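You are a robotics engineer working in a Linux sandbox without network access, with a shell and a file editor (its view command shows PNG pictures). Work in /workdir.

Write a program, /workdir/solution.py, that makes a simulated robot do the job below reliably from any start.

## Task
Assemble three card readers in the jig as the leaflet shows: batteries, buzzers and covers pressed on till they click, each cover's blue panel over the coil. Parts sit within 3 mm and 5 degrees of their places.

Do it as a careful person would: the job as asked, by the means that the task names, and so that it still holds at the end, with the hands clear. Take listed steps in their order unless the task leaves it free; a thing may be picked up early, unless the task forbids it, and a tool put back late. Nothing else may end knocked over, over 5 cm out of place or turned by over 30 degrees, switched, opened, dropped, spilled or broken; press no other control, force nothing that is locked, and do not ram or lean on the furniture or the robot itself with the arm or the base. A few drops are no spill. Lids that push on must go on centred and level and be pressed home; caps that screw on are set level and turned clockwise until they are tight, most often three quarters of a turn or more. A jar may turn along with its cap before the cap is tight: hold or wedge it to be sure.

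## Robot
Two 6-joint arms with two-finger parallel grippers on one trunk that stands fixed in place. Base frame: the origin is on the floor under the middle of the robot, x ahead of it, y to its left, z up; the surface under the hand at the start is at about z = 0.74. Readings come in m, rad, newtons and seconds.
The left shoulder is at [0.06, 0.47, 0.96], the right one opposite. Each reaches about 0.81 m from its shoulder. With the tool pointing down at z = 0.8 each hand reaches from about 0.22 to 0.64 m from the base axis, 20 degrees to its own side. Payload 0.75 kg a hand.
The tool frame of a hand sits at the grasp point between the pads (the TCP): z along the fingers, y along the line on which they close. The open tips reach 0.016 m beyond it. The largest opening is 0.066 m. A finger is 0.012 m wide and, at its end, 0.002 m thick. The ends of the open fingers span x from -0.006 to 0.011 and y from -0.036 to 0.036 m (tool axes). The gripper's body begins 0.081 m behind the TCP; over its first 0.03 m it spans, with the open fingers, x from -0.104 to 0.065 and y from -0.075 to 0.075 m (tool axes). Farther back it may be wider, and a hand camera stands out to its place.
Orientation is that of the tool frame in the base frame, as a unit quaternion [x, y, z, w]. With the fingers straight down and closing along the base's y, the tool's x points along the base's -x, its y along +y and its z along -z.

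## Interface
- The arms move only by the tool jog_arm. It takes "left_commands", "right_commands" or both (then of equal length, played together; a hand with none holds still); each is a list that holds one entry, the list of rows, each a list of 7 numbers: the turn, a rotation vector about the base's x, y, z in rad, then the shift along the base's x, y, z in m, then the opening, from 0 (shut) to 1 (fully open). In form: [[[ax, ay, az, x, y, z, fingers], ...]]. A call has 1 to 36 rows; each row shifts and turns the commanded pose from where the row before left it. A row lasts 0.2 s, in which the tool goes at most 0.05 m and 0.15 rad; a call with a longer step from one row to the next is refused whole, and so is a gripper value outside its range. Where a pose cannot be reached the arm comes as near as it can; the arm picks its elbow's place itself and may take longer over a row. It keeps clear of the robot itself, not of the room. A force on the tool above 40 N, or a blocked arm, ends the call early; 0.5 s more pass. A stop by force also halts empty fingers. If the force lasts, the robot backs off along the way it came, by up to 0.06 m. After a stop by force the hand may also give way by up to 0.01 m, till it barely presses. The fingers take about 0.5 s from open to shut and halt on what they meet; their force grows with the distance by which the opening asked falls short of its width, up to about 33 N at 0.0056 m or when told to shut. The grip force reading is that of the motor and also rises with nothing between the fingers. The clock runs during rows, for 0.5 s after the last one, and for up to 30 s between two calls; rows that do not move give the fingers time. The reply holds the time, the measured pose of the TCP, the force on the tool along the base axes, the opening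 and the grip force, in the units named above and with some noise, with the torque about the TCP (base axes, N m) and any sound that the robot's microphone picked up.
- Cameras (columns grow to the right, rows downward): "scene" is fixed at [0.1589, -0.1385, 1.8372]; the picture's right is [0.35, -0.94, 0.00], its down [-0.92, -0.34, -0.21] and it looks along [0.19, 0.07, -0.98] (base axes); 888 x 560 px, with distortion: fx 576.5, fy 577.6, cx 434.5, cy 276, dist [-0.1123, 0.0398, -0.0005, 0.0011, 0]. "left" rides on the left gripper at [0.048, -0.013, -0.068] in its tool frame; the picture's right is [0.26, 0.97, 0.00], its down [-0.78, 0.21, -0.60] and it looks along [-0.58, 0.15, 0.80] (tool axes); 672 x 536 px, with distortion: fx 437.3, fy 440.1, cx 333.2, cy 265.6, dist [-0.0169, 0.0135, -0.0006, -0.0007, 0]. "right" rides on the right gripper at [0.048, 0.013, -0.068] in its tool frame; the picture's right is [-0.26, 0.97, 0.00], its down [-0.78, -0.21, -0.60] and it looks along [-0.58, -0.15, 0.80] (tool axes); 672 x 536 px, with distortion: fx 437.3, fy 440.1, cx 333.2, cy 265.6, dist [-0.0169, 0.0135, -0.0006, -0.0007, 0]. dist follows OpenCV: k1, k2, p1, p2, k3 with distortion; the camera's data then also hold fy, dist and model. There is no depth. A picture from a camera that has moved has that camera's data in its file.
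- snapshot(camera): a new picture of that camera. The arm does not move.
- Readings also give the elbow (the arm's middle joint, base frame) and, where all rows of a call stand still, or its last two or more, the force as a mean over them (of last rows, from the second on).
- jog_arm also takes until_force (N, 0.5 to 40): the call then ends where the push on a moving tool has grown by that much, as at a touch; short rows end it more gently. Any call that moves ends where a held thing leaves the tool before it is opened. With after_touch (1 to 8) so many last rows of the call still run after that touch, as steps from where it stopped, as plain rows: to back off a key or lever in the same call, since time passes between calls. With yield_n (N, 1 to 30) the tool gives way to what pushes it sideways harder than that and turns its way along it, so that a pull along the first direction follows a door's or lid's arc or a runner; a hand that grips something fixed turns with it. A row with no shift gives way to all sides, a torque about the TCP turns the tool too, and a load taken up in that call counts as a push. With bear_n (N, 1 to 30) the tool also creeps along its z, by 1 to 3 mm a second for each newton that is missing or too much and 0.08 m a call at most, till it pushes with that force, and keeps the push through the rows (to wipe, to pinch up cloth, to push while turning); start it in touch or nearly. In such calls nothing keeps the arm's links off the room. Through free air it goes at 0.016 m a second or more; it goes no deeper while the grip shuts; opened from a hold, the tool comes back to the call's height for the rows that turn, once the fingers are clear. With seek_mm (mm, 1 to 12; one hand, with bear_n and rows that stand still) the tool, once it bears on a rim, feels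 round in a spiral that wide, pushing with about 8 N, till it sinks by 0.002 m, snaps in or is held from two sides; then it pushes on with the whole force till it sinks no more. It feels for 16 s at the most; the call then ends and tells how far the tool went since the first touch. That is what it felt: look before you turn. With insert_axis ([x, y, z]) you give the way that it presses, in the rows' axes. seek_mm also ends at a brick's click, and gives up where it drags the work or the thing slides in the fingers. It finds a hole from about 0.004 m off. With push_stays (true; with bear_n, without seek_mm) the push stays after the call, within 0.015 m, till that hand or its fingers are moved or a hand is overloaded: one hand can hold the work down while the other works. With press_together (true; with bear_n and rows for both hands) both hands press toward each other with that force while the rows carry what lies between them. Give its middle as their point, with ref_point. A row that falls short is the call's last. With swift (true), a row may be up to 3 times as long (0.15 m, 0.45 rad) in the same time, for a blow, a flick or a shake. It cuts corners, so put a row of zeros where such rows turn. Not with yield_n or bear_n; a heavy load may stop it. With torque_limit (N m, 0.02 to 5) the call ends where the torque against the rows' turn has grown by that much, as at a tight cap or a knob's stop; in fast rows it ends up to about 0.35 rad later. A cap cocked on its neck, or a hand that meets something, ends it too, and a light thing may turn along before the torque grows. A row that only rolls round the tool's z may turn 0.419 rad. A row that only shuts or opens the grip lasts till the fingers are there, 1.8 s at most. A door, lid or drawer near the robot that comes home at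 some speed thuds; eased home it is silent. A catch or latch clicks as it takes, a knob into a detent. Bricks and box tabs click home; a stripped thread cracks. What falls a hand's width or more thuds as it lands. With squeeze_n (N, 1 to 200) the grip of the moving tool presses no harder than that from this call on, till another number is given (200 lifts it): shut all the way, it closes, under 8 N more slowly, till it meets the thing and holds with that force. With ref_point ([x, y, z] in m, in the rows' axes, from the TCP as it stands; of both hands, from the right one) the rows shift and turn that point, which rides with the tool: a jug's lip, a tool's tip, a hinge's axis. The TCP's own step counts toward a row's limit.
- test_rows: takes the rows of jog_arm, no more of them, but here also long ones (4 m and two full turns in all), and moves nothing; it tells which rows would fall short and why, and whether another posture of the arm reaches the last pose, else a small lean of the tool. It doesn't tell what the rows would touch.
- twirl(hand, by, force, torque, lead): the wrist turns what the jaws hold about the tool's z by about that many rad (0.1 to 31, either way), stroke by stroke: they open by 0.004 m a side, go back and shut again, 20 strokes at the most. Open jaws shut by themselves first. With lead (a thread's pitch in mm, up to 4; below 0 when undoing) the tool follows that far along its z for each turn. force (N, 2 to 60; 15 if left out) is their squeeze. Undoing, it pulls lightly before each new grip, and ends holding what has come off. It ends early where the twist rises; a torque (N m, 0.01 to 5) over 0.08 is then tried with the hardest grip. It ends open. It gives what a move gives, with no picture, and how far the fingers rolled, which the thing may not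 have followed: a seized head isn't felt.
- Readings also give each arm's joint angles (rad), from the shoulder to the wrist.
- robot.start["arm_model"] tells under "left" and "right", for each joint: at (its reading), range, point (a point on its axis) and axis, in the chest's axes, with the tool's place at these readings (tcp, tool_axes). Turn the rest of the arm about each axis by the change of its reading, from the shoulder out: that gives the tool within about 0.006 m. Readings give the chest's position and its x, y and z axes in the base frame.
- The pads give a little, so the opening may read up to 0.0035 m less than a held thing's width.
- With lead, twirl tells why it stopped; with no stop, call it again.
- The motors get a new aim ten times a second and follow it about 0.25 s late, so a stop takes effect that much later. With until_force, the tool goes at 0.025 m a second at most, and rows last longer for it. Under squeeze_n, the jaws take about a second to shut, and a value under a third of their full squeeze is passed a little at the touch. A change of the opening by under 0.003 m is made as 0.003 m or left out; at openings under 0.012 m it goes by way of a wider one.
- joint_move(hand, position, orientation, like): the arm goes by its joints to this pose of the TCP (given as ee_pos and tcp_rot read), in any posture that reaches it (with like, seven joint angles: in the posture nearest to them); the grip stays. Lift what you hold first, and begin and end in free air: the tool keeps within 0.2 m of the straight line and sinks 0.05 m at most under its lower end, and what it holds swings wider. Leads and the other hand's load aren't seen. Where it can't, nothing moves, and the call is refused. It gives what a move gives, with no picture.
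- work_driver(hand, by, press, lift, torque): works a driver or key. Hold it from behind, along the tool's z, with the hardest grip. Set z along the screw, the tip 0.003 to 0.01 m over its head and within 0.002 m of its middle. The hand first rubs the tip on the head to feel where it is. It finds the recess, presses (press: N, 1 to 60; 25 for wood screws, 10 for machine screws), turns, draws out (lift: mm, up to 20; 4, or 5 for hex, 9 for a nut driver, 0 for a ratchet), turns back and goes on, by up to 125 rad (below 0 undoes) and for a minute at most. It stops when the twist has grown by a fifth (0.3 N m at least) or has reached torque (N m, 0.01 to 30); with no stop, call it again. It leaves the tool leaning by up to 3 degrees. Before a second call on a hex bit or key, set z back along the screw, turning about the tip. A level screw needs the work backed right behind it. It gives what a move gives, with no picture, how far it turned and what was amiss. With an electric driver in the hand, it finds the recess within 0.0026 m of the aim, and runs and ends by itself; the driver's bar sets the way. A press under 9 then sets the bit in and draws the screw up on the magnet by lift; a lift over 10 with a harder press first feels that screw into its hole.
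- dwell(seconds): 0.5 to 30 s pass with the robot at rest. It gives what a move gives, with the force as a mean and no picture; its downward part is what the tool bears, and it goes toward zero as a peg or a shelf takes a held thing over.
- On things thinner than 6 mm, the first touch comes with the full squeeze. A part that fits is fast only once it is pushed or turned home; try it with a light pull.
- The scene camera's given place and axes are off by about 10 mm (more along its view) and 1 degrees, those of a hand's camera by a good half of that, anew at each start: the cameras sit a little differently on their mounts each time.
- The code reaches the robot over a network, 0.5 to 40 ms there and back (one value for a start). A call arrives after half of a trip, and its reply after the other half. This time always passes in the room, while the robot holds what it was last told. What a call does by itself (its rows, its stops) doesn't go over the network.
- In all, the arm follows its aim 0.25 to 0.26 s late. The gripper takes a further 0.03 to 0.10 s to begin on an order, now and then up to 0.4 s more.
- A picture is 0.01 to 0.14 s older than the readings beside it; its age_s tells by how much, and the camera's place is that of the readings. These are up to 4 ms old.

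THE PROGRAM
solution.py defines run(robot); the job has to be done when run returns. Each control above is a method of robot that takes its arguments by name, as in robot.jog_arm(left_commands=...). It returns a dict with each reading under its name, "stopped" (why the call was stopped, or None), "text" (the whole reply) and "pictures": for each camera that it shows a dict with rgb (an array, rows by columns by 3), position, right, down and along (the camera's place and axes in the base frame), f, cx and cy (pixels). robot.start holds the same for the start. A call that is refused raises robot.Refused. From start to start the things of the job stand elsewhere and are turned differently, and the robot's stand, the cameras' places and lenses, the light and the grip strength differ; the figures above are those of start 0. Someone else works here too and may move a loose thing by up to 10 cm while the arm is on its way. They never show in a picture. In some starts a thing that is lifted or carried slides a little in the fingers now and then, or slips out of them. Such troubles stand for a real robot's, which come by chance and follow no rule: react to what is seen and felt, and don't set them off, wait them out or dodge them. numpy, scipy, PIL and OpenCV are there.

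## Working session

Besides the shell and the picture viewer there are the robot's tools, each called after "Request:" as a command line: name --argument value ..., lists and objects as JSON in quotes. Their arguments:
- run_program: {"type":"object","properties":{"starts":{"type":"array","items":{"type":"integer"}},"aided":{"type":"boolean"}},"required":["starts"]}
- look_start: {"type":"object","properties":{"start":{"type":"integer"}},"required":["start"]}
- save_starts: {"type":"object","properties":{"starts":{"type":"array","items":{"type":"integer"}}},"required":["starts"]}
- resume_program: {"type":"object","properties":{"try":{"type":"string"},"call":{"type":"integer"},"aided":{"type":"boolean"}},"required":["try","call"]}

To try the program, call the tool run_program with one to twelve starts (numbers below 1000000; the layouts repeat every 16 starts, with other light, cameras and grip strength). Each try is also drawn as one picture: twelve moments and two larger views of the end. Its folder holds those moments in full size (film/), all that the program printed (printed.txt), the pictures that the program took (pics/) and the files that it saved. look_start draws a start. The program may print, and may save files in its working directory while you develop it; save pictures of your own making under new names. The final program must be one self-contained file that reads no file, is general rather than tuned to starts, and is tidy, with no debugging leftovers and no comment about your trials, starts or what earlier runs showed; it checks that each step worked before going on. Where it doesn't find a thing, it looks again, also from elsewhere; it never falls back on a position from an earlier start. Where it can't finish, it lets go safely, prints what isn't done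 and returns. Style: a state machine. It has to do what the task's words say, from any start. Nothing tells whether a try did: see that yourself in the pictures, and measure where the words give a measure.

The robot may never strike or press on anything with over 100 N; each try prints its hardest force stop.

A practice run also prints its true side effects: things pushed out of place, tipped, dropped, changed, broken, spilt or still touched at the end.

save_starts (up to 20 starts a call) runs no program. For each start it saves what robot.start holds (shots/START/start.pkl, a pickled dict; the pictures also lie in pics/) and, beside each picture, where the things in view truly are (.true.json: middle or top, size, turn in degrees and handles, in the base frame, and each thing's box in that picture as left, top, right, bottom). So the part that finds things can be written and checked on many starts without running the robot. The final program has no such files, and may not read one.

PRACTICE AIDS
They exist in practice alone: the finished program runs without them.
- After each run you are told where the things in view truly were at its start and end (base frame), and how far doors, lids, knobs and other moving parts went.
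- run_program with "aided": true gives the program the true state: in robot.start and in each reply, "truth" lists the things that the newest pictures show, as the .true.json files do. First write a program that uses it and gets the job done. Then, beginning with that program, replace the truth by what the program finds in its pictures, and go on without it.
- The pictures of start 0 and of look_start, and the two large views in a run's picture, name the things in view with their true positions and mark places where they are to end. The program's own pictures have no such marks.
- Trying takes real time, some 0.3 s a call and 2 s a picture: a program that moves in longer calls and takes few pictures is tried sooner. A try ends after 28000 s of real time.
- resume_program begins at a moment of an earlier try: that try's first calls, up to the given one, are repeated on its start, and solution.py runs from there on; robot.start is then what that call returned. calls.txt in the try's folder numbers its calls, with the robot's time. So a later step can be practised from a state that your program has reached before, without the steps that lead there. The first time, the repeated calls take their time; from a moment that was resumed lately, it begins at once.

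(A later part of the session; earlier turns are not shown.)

```bash
cd /workdir && wc -l src/*.py && cat src/j_plan.py
```

```text
   100 src/a_geo.py
   130 src/b_shape.py
    89 src/c_parts.py
   137 src/d_view.py
    60 src/e_kin.py
   137 src/f_find.py
   198 src/g_fit.py
   271 src/h_arm.py
   346 src/i_world.py
   428 src/j_plan.py
   430 src/k_job.py
  2326 total


# ---------------------------------------------------------------- planning

HOVER = 35 * MM
JIG_TO_WALL = 0.238
STAGING_COST, DRAGGING_COST = 6.0, 25.0

# Where a part is gripped, in mm: (yaw of the hand, width) pairs, places along it, lowest tip, rolls in degrees.
GRIPS = {
    'chassis': (((90, 54), (270, 54)), (0, -20, 20), 1.4, (0, -5, 5)),
    'board': (((90, 42), (270, 42)), (-3, -7, 2), 0.3, (0,)),
    'battery': (((90, 18), (0, 32)), (0,), 7.0, (0, -10, 10)),
    'buzzer': (((0, 16),), (0,), 7.0, (0,)),
    'cover': (((90, 54), (270, 54)), (0, -20, 20), 6.0, (0, -6, 6, -12, 12)),
}
PRESS_POINTS = {'chassis': (0, 10, 11.9), 'board': (0, -4, 4.4), 'battery': (0, 0, 14), 'buzzer': (0, 0, 14),
                'cover': (0, 0, 21)}


def rim_points(outline, z, spacing):
    """Points round a polygon at a height, all in mm, as metres."""
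    runs = [np.linspace(a, b, int(norm(b - a) / spacing) + 2)[:-1] for a, b in zip(outline, np.roll(outline, -1, 0))]
    points = np.vstack(runs)
    return np.c_[points, np.full(len(points), z)] * MM


def finger_points(opening):
    half = np.vstack([rim_points(finger_section(opening / MM, back), 16 - back, 3 + back / 4)
                      for back in (0, 2, 4, 7, 10, 14, 19, 25, 32, 40, 50, 62)])
    return np.vstack([half, half * [1, -1, 1]])


BODY_POINTS = np.vstack([rim_points(rect(-30, 65, -75, 75), -81, 10), rim_points(rect(-102, -30, -25, 25), -95, 10),
                         rim_points(rect(-111, 65, -25, 25), -117, 12), rim_points(rect(-45, 65, -75, 75), -125, 15),
                         rim_points(circle(0, 0, 55, 12), -200, 40)])
HAND_CORNERS = np.vstack([rim_points(rect(-2, 9, -35, 35), 16, 99), BODY_POINTS])
HAND_CORNERS = HAND_CORNERS[ConvexHull(HAND_CORNERS).vertices]


def hull_points(shape):
    outline = rect(shape.low[0], shape.high[0], shape.low[1], shape.high[1]) / MM
    return np.vstack([rim_points(outline, z / MM, 8) for z in (shape.low[2], shape.high[2])])


def view_cost(tools):
    """Leaning hands and grazing views are both worse."""
    lean = np.arccos(np.clip(-tools[..., 2, 2], -1, 1))
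    slant = np.arccos(np.clip(0.47 * tools[..., 2, 0] - 0.88 * tools[..., 2, 2], -1, 1))
    return (lean / (35 * DEG)) ** 2 + (np.maximum(slant - 45 * DEG, 0) / (18 * DEG)) ** 2


class Grasp:
    """The tool's pose in a part's frame as the fingers close, and once the part has settled between them."""

    def __init__(self, yaw, pitch, roll, width, along, lowest):
        def placed(rotation):
            pose = frame(rotation=rotation)
            tips = carry(pose, finger_points(width))[:, 2].min()
            return frame(np.r_[[0, along] - carry(pose, TIP - 2 * MM * UP)[:2], lowest - tips], rotation)

        self.pose, self.held, self.width = placed(hand_down(yaw, pitch, roll)), placed(hand_down(yaw, pitch)), width
        self.cost = view_cost(self.held) + (roll / (5 * DEG)) ** 2 + (along / 0.016) ** 2 + 0.3 * (width < 0.02)


def grasps_of(kind):
    sides, places, lowest, rolls = GRIPS[kind]
    return [Grasp(yaw * DEG, pitch * DEG, roll * DEG, width * MM, along * MM, lowest * MM)
            for yaw, width in sides for pitch in range(-40, 51, 5) for roll in rolls for along in places]


def tilts_of(kind):
    """Level and slightly tilted poses in which a part can be let go in its seat, each with its cost."""
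    tilts = [(0.0, np.eye(4))]
    for turn in np.array([[2, 0, 0], [4, 0, 0], [0, 3, 0], [0, 6, 0]]) * DEG:
        lift = np.abs(turn) @ SHAPES[kind].high[[1, 0, 2]]
        if lift < 2.3 * MM:
            tilts += [(1.5 + 0.8 * (lift / MM) ** 2, frame(lift * UP, spin(way * turn))) for way in (1, -1)]
    return sorted(tilts, key=lambda tilt: tilt[0])


def lookouts_of(arm):
    """Poses high over the near half of the bench."""
    poses = [frame([x, y * arm.side, z], hand_down(yaw * DEG, pitch * DEG))
             for x in (0.22, 0.29, 0.36, 0.43) for y in np.arange(0.06, 0.6, 0.1)
             for z, pitch in ((1.0, -24), (0.95, -12), (0.95, 0), (0.95, 12)) for yaw in (-60, 0, 60)]
    return [pose for pose in poses if arm.reaches(pose, -0.1) and carry(pose, BODY_POINTS)[:, 0].max() < 0.55]


class Move:
    """Takes a part to a seat or, with none, to a spot on the bench; with no grasp, by dragging it."""

    def __init__(self, cost, arm, part, grasp=None, turn=None, seat=None, spot=None):
        self.cost, self.arm, self.part, self.grasp, self.turn = cost, arm, part, grasp, turn
        self.seat, self.spot, self.lie = seat, spot, None

    @property
    def tool(self):
        return self.part.pose @ self.turn @ self.grasp.pose


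class Planner:
    def __init__(self, world):
        self.world = world
        self.grasps = {kind: grasps_of(kind) for kind in GRIPS}
        self.turns = {kind: np.array([frame(rotation=rot_z(2 * np.pi * k / count)) for k in range(count)])
                      for kind, count in SYMMETRY.items()}
        self.tilts = {kind: tilts_of(kind) for kind in GRIPS}
        self.fingers, self.setbacks = {}, []
        self.lookouts = [(arm, pose) for arm in world.arms for pose in lookouts_of(arm)]

    def room(self, points):
        """How far each point is from the robot's platform, the bases of its arms and the wall behind the bench."""
        x, y, z = np.moveaxis(points, -1, 0)
        platform = np.maximum(x - 0.18, z - 0.835)
        bases = np.maximum(np.hypot(x - 0.06, np.abs(y) - 0.47) - 0.13, z - 1)
        wall = JIG_TO_WALL - carry(inv(levelled(self.world.jig.pose)), points)[..., 1] if self.world.jig else 0.65 - x
        return np.minimum(np.minimum(platform, bases), wall)

    def gap(self, points, skip=()):
        """The least distance of some points from the known things, up to 2 cm."""
        gap, low, high = 0.02, points.min(0), points.max(0)
        for thing in self.world.things:
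            if thing not in skip and not isinstance(thing.parent, Arm):
                pose = thing.pose
                middle = carry(pose, thing.shape.middle)
                margin = 0.006 + min(thing.doubt, 0.03) if thing.kind == 'leaflet' else 0
                if norm(middle - np.clip(middle, low, high)) < thing.shape.radius + 0.02 + margin:
                    gap = min(gap, thing.shape.distance(carry(inv(pose), points), 0.02 + margin) - margin)
        return gap

    def finger_gap(self, tool, opening, skip=()):
        key = round(opening / MM)
        if key not in self.fingers:
            self.fingers[key] = finger_points(key * MM)
        return self.gap(carry(tool, self.fingers[key]), skip)

    def body_gap(self, tool, skip=()):
        points = carry(tool, BODY_POINTS)
        return min(self.gap(points, skip), points[:, 2].min() - TABLE_Z)

    def opening(self, tool, width, skip):
        """The widest useful opening at which the hand fits round a part on the bench, or None."""
        tips = carry(tool, [[3.5 * MM, side * (width / 2 + 6 * MM), 16 * MM] for side in (-1, 1)])
        if tips[:, 2].min() < TABLE_Z - 2 * MM:
            return None
        if self.body_gap(tool, skip) > 6 * MM and self.room(carry(tool, HAND_CORNERS)).min() > 8 * MM:
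            for spare in (12, 8, 5):
                opening = min(width + spare * MM, WIDEST)
                if self.finger_gap(tool, opening, skip) > 1.5 * MM:
                    return opening
        return None

    def fits_seat(self, tool, width, skip, margin=0.4 * MM):
        return self.body_gap(tool, skip) > 3.6 * MM + margin and all(
            self.finger_gap(tool, width + spare, skip) > margin for spare in (0, 4 * MM))

    def release_opening(self, arm, width):
        """How far the fingers can open from the part that they hold."""
        openings = [min(width + spare * MM, WIDEST) for spare in (12, 8, 6)]
        return next((opening for opening in openings if self.finger_gap(arm.pose, opening) > MM), width + 4 * MM)

    def strain(self, arm, tools):
        """How near the arm is to its limits, or to where it had trouble, at these poses; infinite where it cannot work."""
        joints, above = arm.solve(tools), tools.copy()
        above[..., 2, 3] += HOVER
        room = self.room(HAND_CORNERS @ tools[..., :3, :3].swapaxes(-1, -2) + tools[..., None, :3, 3]).min(-1)
        excess = [3 * (joints[..., 1] - 1.1), 0.9 - joints[..., 2], joints[..., 2] - 2.35, 0.6 - joints[..., 4],
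                  joints[..., 4] - 1.9, np.abs(joints[..., 5]) - 2.6, 20 * (0.035 - room)]
        strain = ((np.maximum(excess, 0) / 0.25) ** 2).sum(0)
        for pose in [pose for hand, pose in self.setbacks if hand is arm]:
            turned = 3 - (tools[..., :3, :3] * pose[:3, :3]).sum((-1, -2))
            strain = strain + 1.5 * np.exp(-(norm(tools[..., :2, 3] - pose[:2, 3]) / 0.04) ** 2 - turned / 0.07)
        return np.where(arm.reaches(tools) & arm.reaches(above) & (room > 0.012), strain, np.inf)

    def options(self, arm, kind, pose, held, fits):
        """For each grasp the cost and the best of the part's like turns, with the part at this pose."""
        grasps, turns = self.grasps[kind], self.turns[kind]
        tools = pose @ turns[:, None] @ np.array([grasp.held if held else grasp.pose for grasp in grasps])
        strains = self.strain(arm, tools)
        costs, best = np.full(len(grasps), np.inf), np.zeros(len(grasps), int)
        for g in np.flatnonzero(np.isfinite(strains).any(0)):
            for t in np.argsort(strains[:, g]):
                if np.isfinite(strains[t, g]) and fits(tools[t, g], grasps[g].width):
                    costs[g], best[g] = strains[t, g], t
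                    break
        return costs, best

    def spots(self, part):
        """Poses for a part on the bench as [place, yaw], how cramped each is, and where each small part is in the way."""
        world = self.world
        free = world.bare.astype(np.uint8)
        movable = [thing for thing in world.things if thing.loose and thing.kind in ('battery', 'buzzer')] + [part]
        for thing in sorted(world.things, key=lambda thing: thing not in movable):
            covered = fill_shape(np.zeros_like(free), thing.shape, thing.pose,
                                 lambda points: (points[:, :2] - AREA_LOW) / MAP_CELL)
            if thing not in movable:
                free[covered > 0] = 0
            elif thing.pose[2, 3] < TABLE_Z + 2 * MM:
                free[cv2.dilate(covered, np.ones((5, 5), np.uint8)) > 0] = 1
        room = cv2.distanceTransform(np.pad(free, 1), cv2.DIST_L2, 5)[1:-1, 1:-1] * MAP_CELL
        half = part.shape.high[:2]
        places = world.cells[::2, ::2][room[::2, ::2] > half[0] + 0.01]
        poses = np.array([frame([0, 0, TABLE_Z], rot_z(yaw)) for yaw in np.arange(24) * 15 * DEG])
        poses = np.repeat(poses[None], len(places), 0)
        poses[..., :2, 3] = places[:, None]
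        outline = rim_points(rect(*np.outer(half / MM, [-1, 1]).ravel()), 0, 12)
        points = poses[..., None, :2, 3] + outline[:, :2] @ poses[..., :2, :2].swapaxes(-1, -2)
        cells = np.clip(np.round((points - AREA_LOW) / MAP_CELL).astype(int), 0, np.array(room.shape[::-1]) - 1)
        room, blocked = room[cells[..., 1], cells[..., 0]].min(-1), {}
        for thing in movable:
            if thing is not part:
                local = ((thing.middle[:2] - poses[..., :2, 3])[..., None, :] @ poses[..., :2, :2])[..., 0, :]
                gap = norm(np.maximum(np.abs(local) - half, 0)) - norm(thing.shape.high[:2])
                blocked[thing] = gap < 0.008
                room = np.where(blocked[thing], room, np.minimum(room, gap + 0.006))
        return poses, np.where(room > 0.011, (np.maximum(0.028 - room, 0) / 0.012) ** 2, np.inf), blocked

    def via_spots(self, kind, poses, usable, ends):
        """The cheapest grasp between each spot and one end of a journey: its cost, arm and number."""
        grasps, count = self.grasps[kind], SYMMETRY[kind]
        best = np.full(usable.shape + (3,), np.inf)
        for a, (arm, costs) in enumerate(zip(self.world.arms, ends)):
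            near = usable & (norm(poses[..., :3, 3] - arm.kinematics.shoulder) < 0.8)
            leans = {}
            for g in np.argsort(costs)[:np.isfinite(costs).sum()]:
                leans.setdefault(tuple(np.round(grasps[g].held[:3, :3].ravel(), 3)), g)
            for g in leans.values():
                cost = np.full(usable.shape, np.inf)
                cost[near] = costs[g] + self.strain(arm, poses[near] @ grasps[g].held)
                cost = np.tile(cost.reshape(len(cost), count, -1).min(1), count)
                better = cost < best[..., 0]
                best[better] = np.c_[cost[better], np.tile([a, g], (better.sum(), 1))]
        return best

    def picks(self, part):
        return [self.options(arm, part.kind, part.pose, False, lambda tool, width: self.opening(tool, width, [part]))
                for arm in self.world.arms]

    def drops(self, seat, parts):
        """For each arm and each grasp the cost of putting a part into a seat."""
        own = np.array([grasp.cost for grasp in self.grasps[seat.kind]])
        costs = np.full((len(self.world.arms), len(own)), np.inf)
        for cost, tilt in self.tilts[seat.kind]:
            if costs.min() > 2 * cost:
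                costs = np.minimum(costs, [cost + own + self.options(
                    arm, seat.kind, seat.pose @ tilt, True, lambda *hand: self.fits_seat(*hand, parts))[0]
                    for arm in self.world.arms])
        return costs

    def next_move(self, parts, seats):
        """The cheapest way to bring one of these parts to one of these seats, or nearer to it."""
        kind, arms = parts[0].kind, self.world.arms
        grasps, turns = self.grasps[kind], self.turns[kind]
        picks = {part: self.picks(part) for part in parts}
        drops = {seat: self.drops(seat, parts) for seat in seats}
        moves = []
        for part in parts:
            for seat in seats:
                for arm, (costs, best), drop in zip(arms, picks[part], drops[seat]):
                    g = np.argmin(costs + drop)
                    moves.append(Move(costs[g] + drop[g] + 2 * part.failures, arm, part, grasps[g], turns[best[g]], seat))
        if min(move.cost for move in moves) > STAGING_COST:
            for part in parts:
                moves += self.to_bench(part, picks[part], np.min(list(drops.values()), 0))
        if min(move.cost for move in moves) == np.inf:
            for part in parts:
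                moves += self.to_bench(part, picks[part], liking=self.liking_for_the_middle)
        if min(move.cost for move in moves) > DRAGGING_COST:
            for part in parts:
                if np.min([costs for costs, _ in picks[part]]) > STAGING_COST:
                    moves += self.drags(part)
        move = min(moves, key=lambda move: move.cost)
        return move if np.isfinite(move.cost) else None

    def liking_for_the_middle(self, part, places):
        distances = norm(places - [0.33, 0])
        return np.where(distances < norm(part.middle[:2] - [0.33, 0]) - 0.05, 10 * distances, np.inf)

    def to_bench(self, part, picks, drops=None, liking=None):
        """A move to a spot from which one of `drops` follows, or to one that is liked; a list of one move or none.

        If a small part lies on the best spot, the move is the one that puts that part aside."""
        kind, arms, grasps = part.kind, self.world.arms, self.grasps[part.kind]
        poses, total, blocked = self.spots(part)
        total += sum(blocked.values()) * (1e3 if liking else STAGING_COST) + STAGING_COST + 2 * part.failures
        if liking:
            total += liking(part, poses[..., :2, 3])
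        if not (total < 1e3).any():
            return []
        own = np.array([grasp.cost for grasp in grasps])
        legs = [self.via_spots(kind, poses, total < 1e3, [costs + 0.6 * own for costs, _ in picks])]
        if drops is not None:
            legs.append(self.via_spots(kind, poses, np.isfinite(legs[0][..., 0]), drops))
        total += sum(leg[..., 0] for leg in legs)
        for index in zip(*np.unravel_index(np.argsort(total, axis=None)[:600], total.shape)):
            if total[index] > 1e3:
                break
            spot, blockers = poses[index], [thing for thing, mask in blocked.items() if mask[index]]
            hands = [leg[index][1:].astype(int) for leg in legs]
            if any(self.best_tool(arms[a], kind, spot, grasps[g].held,
                                  lambda tool: self.opening(tool, grasps[g].width, [part] + blockers)) is None
                   for a, g in hands):
                continue
            if not blockers:
                a, g = hands[0]
                return [Move(total[index], arms[a], part, grasps[g], self.turns[kind][picks[a][1][g]], spot=spot)]
            moves = self.to_bench(blockers[0], self.picks(blockers[0]), liking=lambda thing, places: np.where(
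                norm(places - spot[:2, 3]) > 0.13, 8 * norm(places - thing.middle[:2]), np.inf))
            for move in moves:
                move.cost = total[index]
            return moves
        return []

    def drags(self, part):
        """A move that drags a part over the bench to where it is easier to grip; a list of one move or none."""
        poses, total, blocked = self.spots(part)
        shifts = (poses[..., :3, 3] - part.pose[:3, 3]) * [1, 1, 0]
        usable = (poses[..., :3, 0] @ part.pose[:3, 0] > np.cos(8 * DEG)) & (np.abs(norm(shifts) - 0.065) < 0.035)
        own = np.array([grasp.cost for grasp in self.grasps[part.kind]])
        total += self.via_spots(part.kind, poses, usable, [own, own])[..., 0] + 20 * norm(shifts)
        total[~usable | (sum(blocked.values()) > 0)] = np.inf
        hull, tools = carry(part.pose, hull_points(part.shape)), [self.press_tool(arm, part)[0] for arm in self.world.arms]
        for index in zip(*np.unravel_index(np.argsort(total, axis=None)[:np.isfinite(total).sum()], total.shape)):
            way = np.linspace(0, shifts[index], 5)[1:]
            if self.gap(np.vstack(hull + way[:, None]), [part]) < min(5 * MM, self.gap(hull, [part])):
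                continue
            for arm, tool in zip(self.world.arms, tools):
                if tool is not None and all(np.isfinite(self.strain(arm, shifted(tool, shift)))
                                            and self.body_gap(shifted(tool, shift)) > 6 * MM for shift in way):
                    return [Move(DRAGGING_COST + total[index], arm, part, spot=poses[index])]
        return []

    def best_tool(self, arm, kind, pose, hold, fits):
        """The tool's best pose, among a part's like turns, for the part at a pose with the tool at `hold` in it."""
        tools = pose @ self.turns[kind] @ hold
        strains = self.strain(arm, tools) + 0.02 * norm(arm.solve(tools) - arm.joints)
        return next((tools[k] for k in np.argsort(strains) if np.isfinite(strains[k]) and fits(tools[k])), None)

    def seat_tool(self, arm, seat, hold, width, skip=()):
        """The tool's pose that brings a part to its seat, a little tilted if need be."""
        best, least = None, np.inf
        for cost, tilt in self.tilts[seat.kind]:
            tool = None if cost > least else self.best_tool(arm, seat.kind, seat.pose @ tilt, hold,
                                                            lambda tool: self.fits_seat(tool, width, skip, -0.4 * MM))
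            if tool is not None and cost + self.strain(arm, tool) < least:
                best, least = tool, cost + self.strain(arm, tool)
        return best

    def spot_for(self, arm, width):
        """A spot on the bench where an arm can put down what it holds."""
        part = arm.held
        poses, costs, blocked = self.spots(part)
        tools = poses @ inv(part.value)
        costs += self.strain(arm, tools) + 5 * norm(poses[..., :2, 3] - part.middle[:2]) + 1e3 * sum(blocked.values())
        for index in zip(*np.unravel_index(np.argsort(costs, axis=None)[:600], costs.shape)):
            if costs[index] < 1e3 and self.opening(tools[index], width, [part]):
                return poses[index]
        return None

    def press_tool(self, arm, part):
        """The tool's pose with the shut fingertips on a part, leaning along the arm, and the point that touches."""
        top = carry(part.pose, np.array(PRESS_POINTS[part.kind]) * MM)
        way, tips = top - arm.kinematics.shoulder, rim_points(rect(-1.5, 8.5, -1.6, 1.6), 16, 1)
        options = []
        for pitch in np.arange(0, 61, 5) * DEG:
            for twist in np.arange(-150, 151, 30) * DEG:
                rotation = hand_down(np.arctan2(way[1], way[0]), pitch) @ rot_z(twist)
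                heights = tips @ rotation[2]
                point = tips[heights < heights.min() + 0.3 * MM].mean(0)
                tool = frame(top - rotation @ point, rotation)
                cost = 2 * self.strain(arm, tool) + (pitch / (25 * DEG)) ** 2 + 0.3 * abs(twist - arm.joints[5])
                options.append((cost, tool, point))
        for cost, tool, point in sorted(options, key=lambda option: option[0]):
            if np.isfinite(cost) and self.body_gap(tool) > 8 * MM and self.finger_gap(tool, 0, [part]) > 2 * MM:
                return tool, point
        return None, None

    def arm_for(self, part):
        """The arm that reaches the top of a part with the least strain, or None."""
        tools = {arm: self.press_tool(arm, part)[0] for arm in self.world.arms}
        arms = [arm for arm, tool in tools.items() if tool is not None]
        return min(arms, key=lambda arm: self.strain(arm, tools[arm]), default=None)

    def lookout(self):
        """An arm and a pose, not used before, from which much shows of what is least known of the bench."""
        world, windows = self.world, {}
        rays = np.dstack([*np.meshgrid(np.arange(-20, 21) / 25, np.arange(-16, 17) / 25), np.ones((33, 41))])
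        for arm in world.arms:
            owners = first_hits([(fingers_shape(WIDEST), inv(arm.camera.value))], rays.reshape(-1, 3))[3]
            window = (owners.reshape(33, 41) < 0) & (np.abs(rays) < [0.75, 0.59, 2]).all(-1)
            windows[arm] = cv2.erode(window.astype(np.uint8), np.ones((3, 3), np.uint8))
        weights = (world.unseen * world.within(*world.bench()))[::4, ::4]
        points = np.dstack([world.cells[::4, ::4], np.full(weights.shape, TABLE_Z)])

        def gain(arm, pose):
            camera = pose @ arm.camera.value
            seen = carry(inv(camera), points)
            cells = np.clip(np.round(25 * seen[..., :2] / np.maximum(seen[..., 2:], 0.01)) + [20, 16], 0, [40, 32])
            shown = windows[arm][cells[..., 1].astype(int), cells[..., 0].astype(int)]
            return (weights * shown * world.clarity(camera[:3, 3], 4)).sum() * (0.6 if arm.parked else 1)

        return self.lookouts.pop(int(np.argmax([gain(*lookout) for lookout in self.lookouts])))

    def route(self, arm, goal):
        """Joint angles through which an arm reaches a pose, well clear of everything."""
        load = carry(arm.held.value, hull_points(arm.held.shape)) if arm.held else np.zeros((0, 3))
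        hand = np.vstack([BODY_POINTS, finger_points(max(arm.width, arm.grip * WIDEST))[::3], load])

        def clearance(joints):
            points = carry(arm.tool(joints), hand)
            return min(self.gap(points), points[:, 2].min() - TABLE_Z - 0.02, self.room(points).min() - 0.005)

        def drawn_in(pose, height, back):
            inward = unit(np.r_[arm.kinematics.shoulder[:2] - pose[:2, 3], 0])
            return shifted(pose, back * inward + max(height - pose[2, 3], 0) * UP)

        start, end = arm.pose, arm.solve(goal)
        needed, routes = min(0.016, clearance(arm.joints), clearance(end)) - 0.002, []
        for rise, back in ((None, 0), (0, 0), (0.025, 0), (0.05, 0.02), (0.07, 0.08), (0.1, 0.16)):
            height = min(max(start[2, 3], goal[2, 3]), 0.85) + (rise or 0)
            vias = [] if rise is None else [drawn_in(pose, height, back) for pose in (start, goal)]
            knots = [arm.joints] + [np.clip(arm.solve(via), JOINT_LOW, JOINT_HIGH) for via in vias] + [end]
            path = np.vstack([np.linspace(a, b, int(np.abs(b - a).max() / 0.06) + 3) for a, b in zip(knots, knots[1:])])
            routes.append((min(map(clearance, path)), knots[1:]))
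            if routes[-1][0] >= needed:
                break
        return max(routes, key=lambda route: route[0])[1]
```

```bash
cd /workdir && cat src/k_job.py
```

```text
# ----------------------------------------------------------------- the job

CLICKING = ('battery', 'buzzer', 'cover')
SEAT_PLACES = {'board': (0, 22, 12.2), 'battery': (-12.5, -30.1, 8.9), 'buzzer': (12.5, -32.05, 8.9),
               'cover': (0, 0, 8.9)}
RIMS = {'chassis': 6 * MM, 'board': 5.8 * MM, 'battery': 5 * MM, 'buzzer': 5.2 * MM, 'cover': 9.1 * MM}
PRESS_FORCES = {'chassis': (6,), 'board': (6,), 'battery': (4, 7, 10, 13, 16, 2, 8, 12, 16),
                'buzzer': (4, 7, 10, 13, 16, 2, 8, 12, 16), 'cover': (7, 12, 16, 20, 24)}
MOST_PRESSES, MOST_SEARCHES, MOST_TROUBLES = 3, 5, 25


class Seat:
    """The place of one part: a nest of the jig, or a place in that nest's chassis."""

    def __init__(self, world, kind, nest, chassis=None):
        self.world, self.kind, self.nest, self.chassis = world, kind, nest, chassis
        place = SEAT_PLACES[kind] if chassis else ((nest - 1) * NEST_PITCH, 0, PAD_TOP)
        self.place, self.part, self.done = frame(np.array(place) * MM), None, False
        self.presses, self.misses = 0, 0

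    def __str__(self):
        return f'the {self.kind} of reader {self.nest + 1}'

    @property
    def base(self):
        return self.chassis.part if self.chassis else self.world.jig

    @property
    def pose(self):
        return self.base.pose @ self.place

    def like(self, pose):
        """Of the poses at which a part sits here, the one nearest to this pose."""
        yaw = yaw_of(inv(self.pose) @ pose)
        return self.pose @ frame(rotation=rot_z(yaw - wrap(yaw, 2 * np.pi / SYMMETRY[self.kind])))

    def offset(self, pose):
        """How far a part at this pose is from its place: sideways, in height, in tilt and in turn."""
        six = six_of(inv(self.like(pose)) @ pose)
        return norm(six[:2]), six[2], norm(six[3:5]), abs(six[5]) * (self.kind != 'buzzer')

    def takes(self, pose):
        """Whether a part at this pose needs no more than a push."""
        side, _, _, turn = self.offset(pose)
        return side < 2.5 * MM and turn < 4.5 * DEG


class Job:
    """The state machine. Each state is a method that returns the next one."""

    def __init__(self, robot):
        self.robot, self.world = robot, World(robot)
        self.planner = Planner(self.world)
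        nests = [Seat(self.world, 'chassis', nest) for nest in range(READERS)]
        self.seats = nests + [Seat(self.world, kind, nest.nest, nest) for kind in ORDER[1:] for nest in nests]
        self.move, self.searches, self.troubles = None, 0, 0

    def run(self):
        state = self.survey
        while state:
            try:
                state = state()
            except (Trouble, ValueError, cv2.error) as trouble:
                print(f'{state.__name__}: {trouble}')
                self.troubles += 1
                if state == self.abandon:
                    state = self.report
                else:
                    state = self.recover if self.troubles < MOST_TROUBLES + 3 else self.abandon

    # Getting about

    def go(self, arm, goal):
        if not arm.in_step:
            arm.sync()
        arm.parked = False
        arm.follow(self.planner.route(arm, goal), rest=2)

    def park(self, arm):
        if not arm.parked:
            self.go(arm, frame([0.28, 0.47 * arm.side, 0.97], hand_down()))
            arm.parked = True

    def travel(self, arm, goal):
        for other in self.world.arms:
            if other is not arm:
                self.park(other)
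        self.go(arm, goal)

    def rise(self, arm, height=HOVER):
        arm.line(shifted(arm.pose, height * UP), rest=2)

    def look_round(self):
        arm, pose = self.planner.lookout()
        arm.grip = 1.0
        self.travel(arm, pose)
        self.world.look(arm).review().discover()

    def look_closely(self, arm, part):
        arm.grip = 1.0
        self.travel(arm, shifted(self.planner.press_tool(arm, part)[0], HOVER * UP))
        return part in self.world.look(arm).review(part.middle, 0.1).seen

    def look_holding(self, place):
        """Checks the held part and the things round a place."""
        arm = self.move.arm
        if arm.width < self.move.grasp.width / 2:
            raise Trouble(f'the {arm.held.kind} left the fingers')
        sight = self.world.look(arm)
        if not sight.check_hold():
            raise Trouble(f'the {arm.held.kind} has turned in the fingers')
        return sight.review(place[:3, 3], 0.08)

    def let_go(self, pose, spread, parent=None):
        arm = self.move.arm
        arm.open(self.planner.release_opening(arm, self.move.grasp.width))
        for _ in range(2):
            if arm.squeeze > 1.5:
                arm.open(arm.width + 5 * MM)
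        arm.held.put(pose, spread, parent)
        arm.held = None
        self.rise(arm)

    def touch(self, arm, part):
        """Sets the shut fingertips on top of a part. Returns the point of the tool that touches."""
        tool, point = self.planner.press_tool(arm, part)
        if tool is None:
            raise Trouble(f'no room to press on the {part.kind}')
        arm.grip = 0.0
        self.travel(arm, shifted(tool, 20 * MM * UP))
        arm.open(0)
        arm.line_up(tool, point, MM, 5 * MM)
        arm.lower(shifted(tool, -5 * MM * UP), point, 2 * MM, 5 * MM)
        return point

    # States

    def survey(self):
        world = self.world
        for arm in world.arms:
            Sight(world, arm, self.robot.start['pictures'][arm.name]).review().discover()
        for number in range(12):
            if number < 4 or not world.jig or world.missing():
                self.look_round()
        return self.choose

    def find_leaflet(self):
        """The lines printed on the leaflet look like its edges, so its ends are found from the bare bench."""
        world = self.world
        for end in (1, -1, 1, -1):
            shifts = world.leaflet_shifts()
            if np.ptp(shifts) > 0.045:
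                world.wonder(carry(world.behind_jig(shifts.mean()), [0.23 * end, -0.03, 0]), 0.04)
                self.look_round()
        world.leaflet.put(world.behind_jig(world.leaflet_shifts().mean()), spread_of((12, 14, 0.5), (0.7, 0.2, 3)))
        return self.choose

    def choose(self):
        world, waiting = self.world, [seat for seat in self.seats if not seat.done]
        if not waiting or self.troubles >= MOST_TROUBLES:
            return self.finish
        if world.jig and world.leaflet.doubt > LEAFLET_FOUND:
            return self.find_leaflet
        world.tidy()
        kind = waiting[0].kind
        parts = world.loose(kind)
        for part in parts:
            if part.fallen:
                self.move, part.fallen = Move(0, self.planner.arm_for(part), part), False
                return self.visit if self.move.arm else self.choose
        if world.jig and not world.missing():
            self.searches = 0
        elif self.searches < MOST_SEARCHES or not parts or not world.jig:
            return self.search
        astray = [part for part in parts if part.pose[2, 3] > TABLE_Z + FOAM_HEIGHT + 4 * MM]
        self.move = self.planner.next_move(astray or parts, [seat for seat in waiting if seat.kind == kind])
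        if self.move is None:
            self.look_round()
            raise Trouble(f'no way to bring a {kind} to its place')
        if self.move.grasp is None:
            return self.drag
        return self.preview if self.move.seat and kind in ('chassis', 'cover') else self.approach

    def search(self):
        self.searches += 1
        self.troubles += self.searches > MOST_SEARCHES
        self.look_round()
        return self.choose

    def visit(self):
        """Takes a close look at a part that fell. One that lies in an open seat is inspected there."""
        arm, part = self.move.arm, self.move.part
        self.troubles += 0.25
        if not self.look_closely(arm, part):
            if part in self.world.things:
                self.world.forget(part)
            return self.choose
        for seat in self.seats:
            if seat.kind == part.kind and not seat.done and seat.takes(part.pose):
                self.move.seat, seat.part, seat.presses, arm.clicked = seat, part, 0, False
                part.put(part.pose, spread_of(1, 2), seat.base)
                return self.inspect
        return self.choose

    def drag(self):
        arm, part, expected = self.move.arm, self.move.part, self.move.part.middle
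        self.troubles += 1
        if not self.look_closely(arm, part):
            return self.choose
        point = self.touch(arm, part)
        start, shift = arm.pose, (self.move.spot[:3, 3] - part.pose[:3, 3]) * [1, 1, 0]
        for share in np.linspace(0, 1, 6):
            arm.lean(arm.solve(shifted(start, share * shift)), point, -3 * UP)
        self.world.forget(part)
        self.rise(arm)
        arm.open(WIDEST)
        self.world.look(arm).discover(expected, 0.15)
        return self.choose

    def preview(self):
        """A large part in the hand hides its seat, so the empty hand looks there first."""
        arm, part, grasp, seat = self.move.arm, self.move.part, self.move.grasp, self.move.seat
        tool = self.planner.seat_tool(arm, seat, grasp.held, grasp.width, [part])
        if tool is None:
            raise Trouble(f'something is in the way of {seat}')
        arm.grip = 1.0
        self.travel(arm, shifted(tool, HOVER * UP))
        self.world.look(arm).review(seat.pose[:3, 3], 0.08)
        return self.approach if part in self.world.things else self.choose

    def approach(self):
        arm, part, grasp = self.move.arm, self.move.part, self.move.grasp
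        arm.grip = min(1.0, (grasp.width + 12 * MM) / WIDEST)
        self.travel(arm, shifted(self.move.tool, HOVER * UP))
        expected = part.middle
        sight = self.world.look(arm).review(expected, 0.1)
        if part not in sight.seen and part in self.world.things:
            self.world.forget(part)
        sight.discover(expected, 0.13)
        if part not in sight.seen:
            self.troubles += 0.5
            return self.choose
        opening = self.planner.opening(self.move.tool, grasp.width, [part])
        if opening is None or not arm.reaches(self.move.tool, 0.05):
            self.troubles += 0.25
            return self.choose
        arm.open(opening)
        return self.grip

    def grip(self):
        arm, part, grasp = self.move.arm, self.move.part, self.move.grasp
        top = part.shape.high[2] - carry(grasp.pose, finger_points(grasp.width))[:, 2].min()
        part.failures += 1
        arm.line_up(shifted(self.move.tool, top * UP), TIP, 2 * MM, 6 * MM)
        if not self.world.look(arm).measure(part, NUDGED):
            raise Trouble(f'the {part.kind} is not under the hand')
        arm.line_up(shifted(self.move.tool, top * UP), TIP, MM)
        if arm.lower(self.move.tool, TIP, 4 * MM, top / 2) > 2.5 * MM:
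            raise Trouble(f'the fingers do not get down beside the {part.kind}')
        arm.open(0)
        if not -4.5 * MM < arm.width - grasp.width < 2 * MM:
            raise Trouble(f'the fingers did not close on the {part.kind}')
        hold = frame((inv(arm.pose) @ part.pose)[:3, 3] * [1, 0, 1], inv(self.move.turn @ grasp.held)[:3, :3])
        part.put(arm.pose @ hold, between_fingers(hold, GRIPPED), arm)
        part.failures -= 1
        arm.held, arm.hold_picture = part, None
        self.rise(arm)
        self.look_holding(part.pose)
        return self.bring

    def bring(self):
        move = self.move
        arm, hold, width = move.arm, inv(move.part.value), move.grasp.width
        if move.seat:
            tool = self.planner.seat_tool(arm, move.seat, hold, width)
        else:
            tool = self.planner.best_tool(arm, move.part.kind, move.spot, hold,
                                          lambda tool: self.planner.opening(tool, width, [move.part]))
        if tool is None or self.troubles >= MOST_TROUBLES:
            return self.put_aside
        move.lie = move.seat and inv(move.seat.pose) @ tool @ move.part.value
        self.travel(arm, shifted(tool, HOVER * UP))
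        return self.insert if move.seat else self.set_down

    def put_aside(self):
        move = self.move
        move.part.failures += 1
        self.troubles += 0.5
        move.seat, move.spot = None, self.planner.spot_for(move.arm, move.grasp.width)
        if move.spot is None:
            raise Trouble(f'no room for the {move.part.kind} on the bench')
        self.travel(move.arm, shifted(move.spot @ inv(move.part.value), HOVER * UP))
        return self.set_down

    def set_down(self):
        arm, part, spot = self.move.arm, self.move.part, self.move.spot
        self.look_holding(spot).discover(spot[:3, 3], 0.13)
        tool = self.planner.best_tool(arm, part.kind, spot, inv(part.value),
                                      lambda tool: self.planner.opening(tool, self.move.grasp.width, [part]))
        if tool is None or self.planner.gap(carry(spot, hull_points(part.shape))) < 2 * MM:
            return self.put_aside
        point = part.value[:3, 3]
        arm.line_up(tool, point, 2 * MM, 5 * MM)
        if arm.lower(shifted(tool, -2 * MM * UP), point, 2 * MM) > 9 * MM:
            self.world.bare[norm(self.world.cells - spot[:2, 3]) < part.shape.radius] = False
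            self.rise(arm)
            return self.put_aside
        lying = frame([*part.pose[:2, 3], TABLE_Z], rot_z(yaw_of(part.pose)))
        self.let_go(lying, spread_of((3, 3, 0.3), (0.2, 0.2, 4)))
        self.world.look(arm).review(lying[:3, 3], 0.1)
        return self.choose

    def insert(self):
        arm, part, seat = self.move.arm, self.move.part, self.move.seat
        rim, lie, width, arm.clicked = RIMS[part.kind], self.move.lie, self.move.grasp.width, False

        def goal(height):
            return shifted(seat.pose @ lie @ inv(part.value), height * UP)

        for _ in range(3):
            for tolerance, lead in ((1.5 * MM, 6.5 * MM), (0.6 * MM, 4 * MM)):
                self.look_holding(seat.pose)
                if not arm.reaches(goal(0), 0.015) or not self.planner.fits_seat(goal(0), width, (), -MM):
                    self.troubles += 0.25
                    return self.bring
                arm.line_up(goal(rim), part.value[:3, 3], tolerance, lead)
            if arm.lower(goal(-1.5 * MM), part.value[:3, 3], 2 * MM, rim + 1.5 * MM) < 4.6 * MM:
                if part.kind in ('battery', 'buzzer'):
                    arm.push_home(part.value[:3, 3], (7, 11, 14, 17))
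                break
            self.look_holding(seat.pose)
            side, height, _, _ = seat.offset(part.pose)
            if side < 2.5 * MM and height - lie[2, 3] < 3.2 * MM:
                break
            seat.misses += 1
            if seat.misses % 3:
                self.rise(arm, 12 * MM)
        seat.part, seat.presses = part, 0
        self.let_go(seat.like(part.pose), spread_of(1.5, 2.5), seat.base)
        self.world.belief.loosen(seat.base, spread_of((0.3, 0.3, 0.1), (0.1, 0.1, 0.3)) * (seat.chassis is not None))
        return self.inspect

    def inspect(self):
        arm, seat = self.move.arm, self.move.seat
        part = seat.part
        for attempt in range(3):
            sight = self.world.look(arm)
            sight.measure(seat.base)
            if sight.measure(part, spread_of(5, 10)) or arm.clicked:
                break
            self.go(arm, shifted(arm.pose @ frame([-0.015, 0.02 * (-1) ** attempt, 0]), 0.02 * UP))
        else:
            seat.part = None
            self.world.forget(part)
            raise Trouble(f'{seat} does not show in its place')
        sight.review(seat.pose[:3, 3], 0.08)
        (_, height, tilt, _), near = seat.offset(part.pose), seat.takes(part.pose)
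        if arm.clicked if part.kind in CLICKING else near and height < 1.8 * MM and tilt < 4 * DEG:
            seat.done = True
            return self.choose
        if near and seat.presses < MOST_PRESSES:
            return self.press
        seat.part = None
        part.put(part.pose, spread_of(1, 2))
        raise Trouble(f'{seat} does not sit in its place')

    def press(self):
        arm, seat = self.move.arm, self.move.seat
        part, arm.clicked = seat.part, False
        seat.presses += 1
        point = self.touch(arm, part)
        if carry(inv(seat.pose) @ arm.pose, point)[2] < PRESS_POINTS[part.kind][2] * MM + 4.5 * MM:
            arm.push_home(point, PRESS_FORCES[part.kind])
        self.rise(arm)
        if arm.clicked:
            part.put(seat.like(part.pose), spread_of(0.5, 0.5), seat.base)
        else:
            self.world.belief.loosen(part, spread_of(1.5, 2.5))
        arm.open(WIDEST)
        return self.inspect

    def recover(self):
        """Gets the hand into free air, finds out what it holds and takes up the work from there."""
        for arm in self.world.arms:
            if not arm.parked:
                self.planner.setbacks.append((arm, arm.pose))
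            if not arm.parked and arm.pose[2, 3] < TABLE_Z + 0.09:
                if not arm.held:
                    arm.open(max(arm.width + 4 * MM, arm.grip * WIDEST))
                arm.in_step = False
                arm.jog([np.r_[0, 0, 0, 0.012 * UP]] * 4)
            if not arm.in_step:
                arm.sync()
        if self.move is None or self.move.arm is None:
            return self.choose
        arm, seat = self.move.arm, self.move.seat
        if arm.held and arm.width > self.move.grasp.width / 2:
            return self.put_aside
        if arm.held:
            self.world.forget(arm.held)
            arm.held = None
        arm.open(WIDEST)
        if seat and seat.part and not seat.done:
            return self.inspect
        self.world.look(arm).review().discover()
        return self.choose

    def abandon(self):
        """Sets down what a hand still holds, right where it is."""
        for arm in self.world.arms:
            if arm.held:
                arm.sync()
                arm.lower(shifted(arm.pose, (TABLE_Z - arm.held.pose[2, 3]) * UP), TIP, 6 * MM)
                self.let_go(arm.held.pose, STEADY)
        return self.finish()

    def finish(self):
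        for arm in self.world.arms:
            self.park(arm)
        return self.report

    def report(self):
        missing = [str(seat) for seat in self.seats if not seat.done]
        print('Not done: ' + ', '.join(missing) if missing else 'All three card readers are assembled.')


def run(robot):
    Job(robot).run()
```

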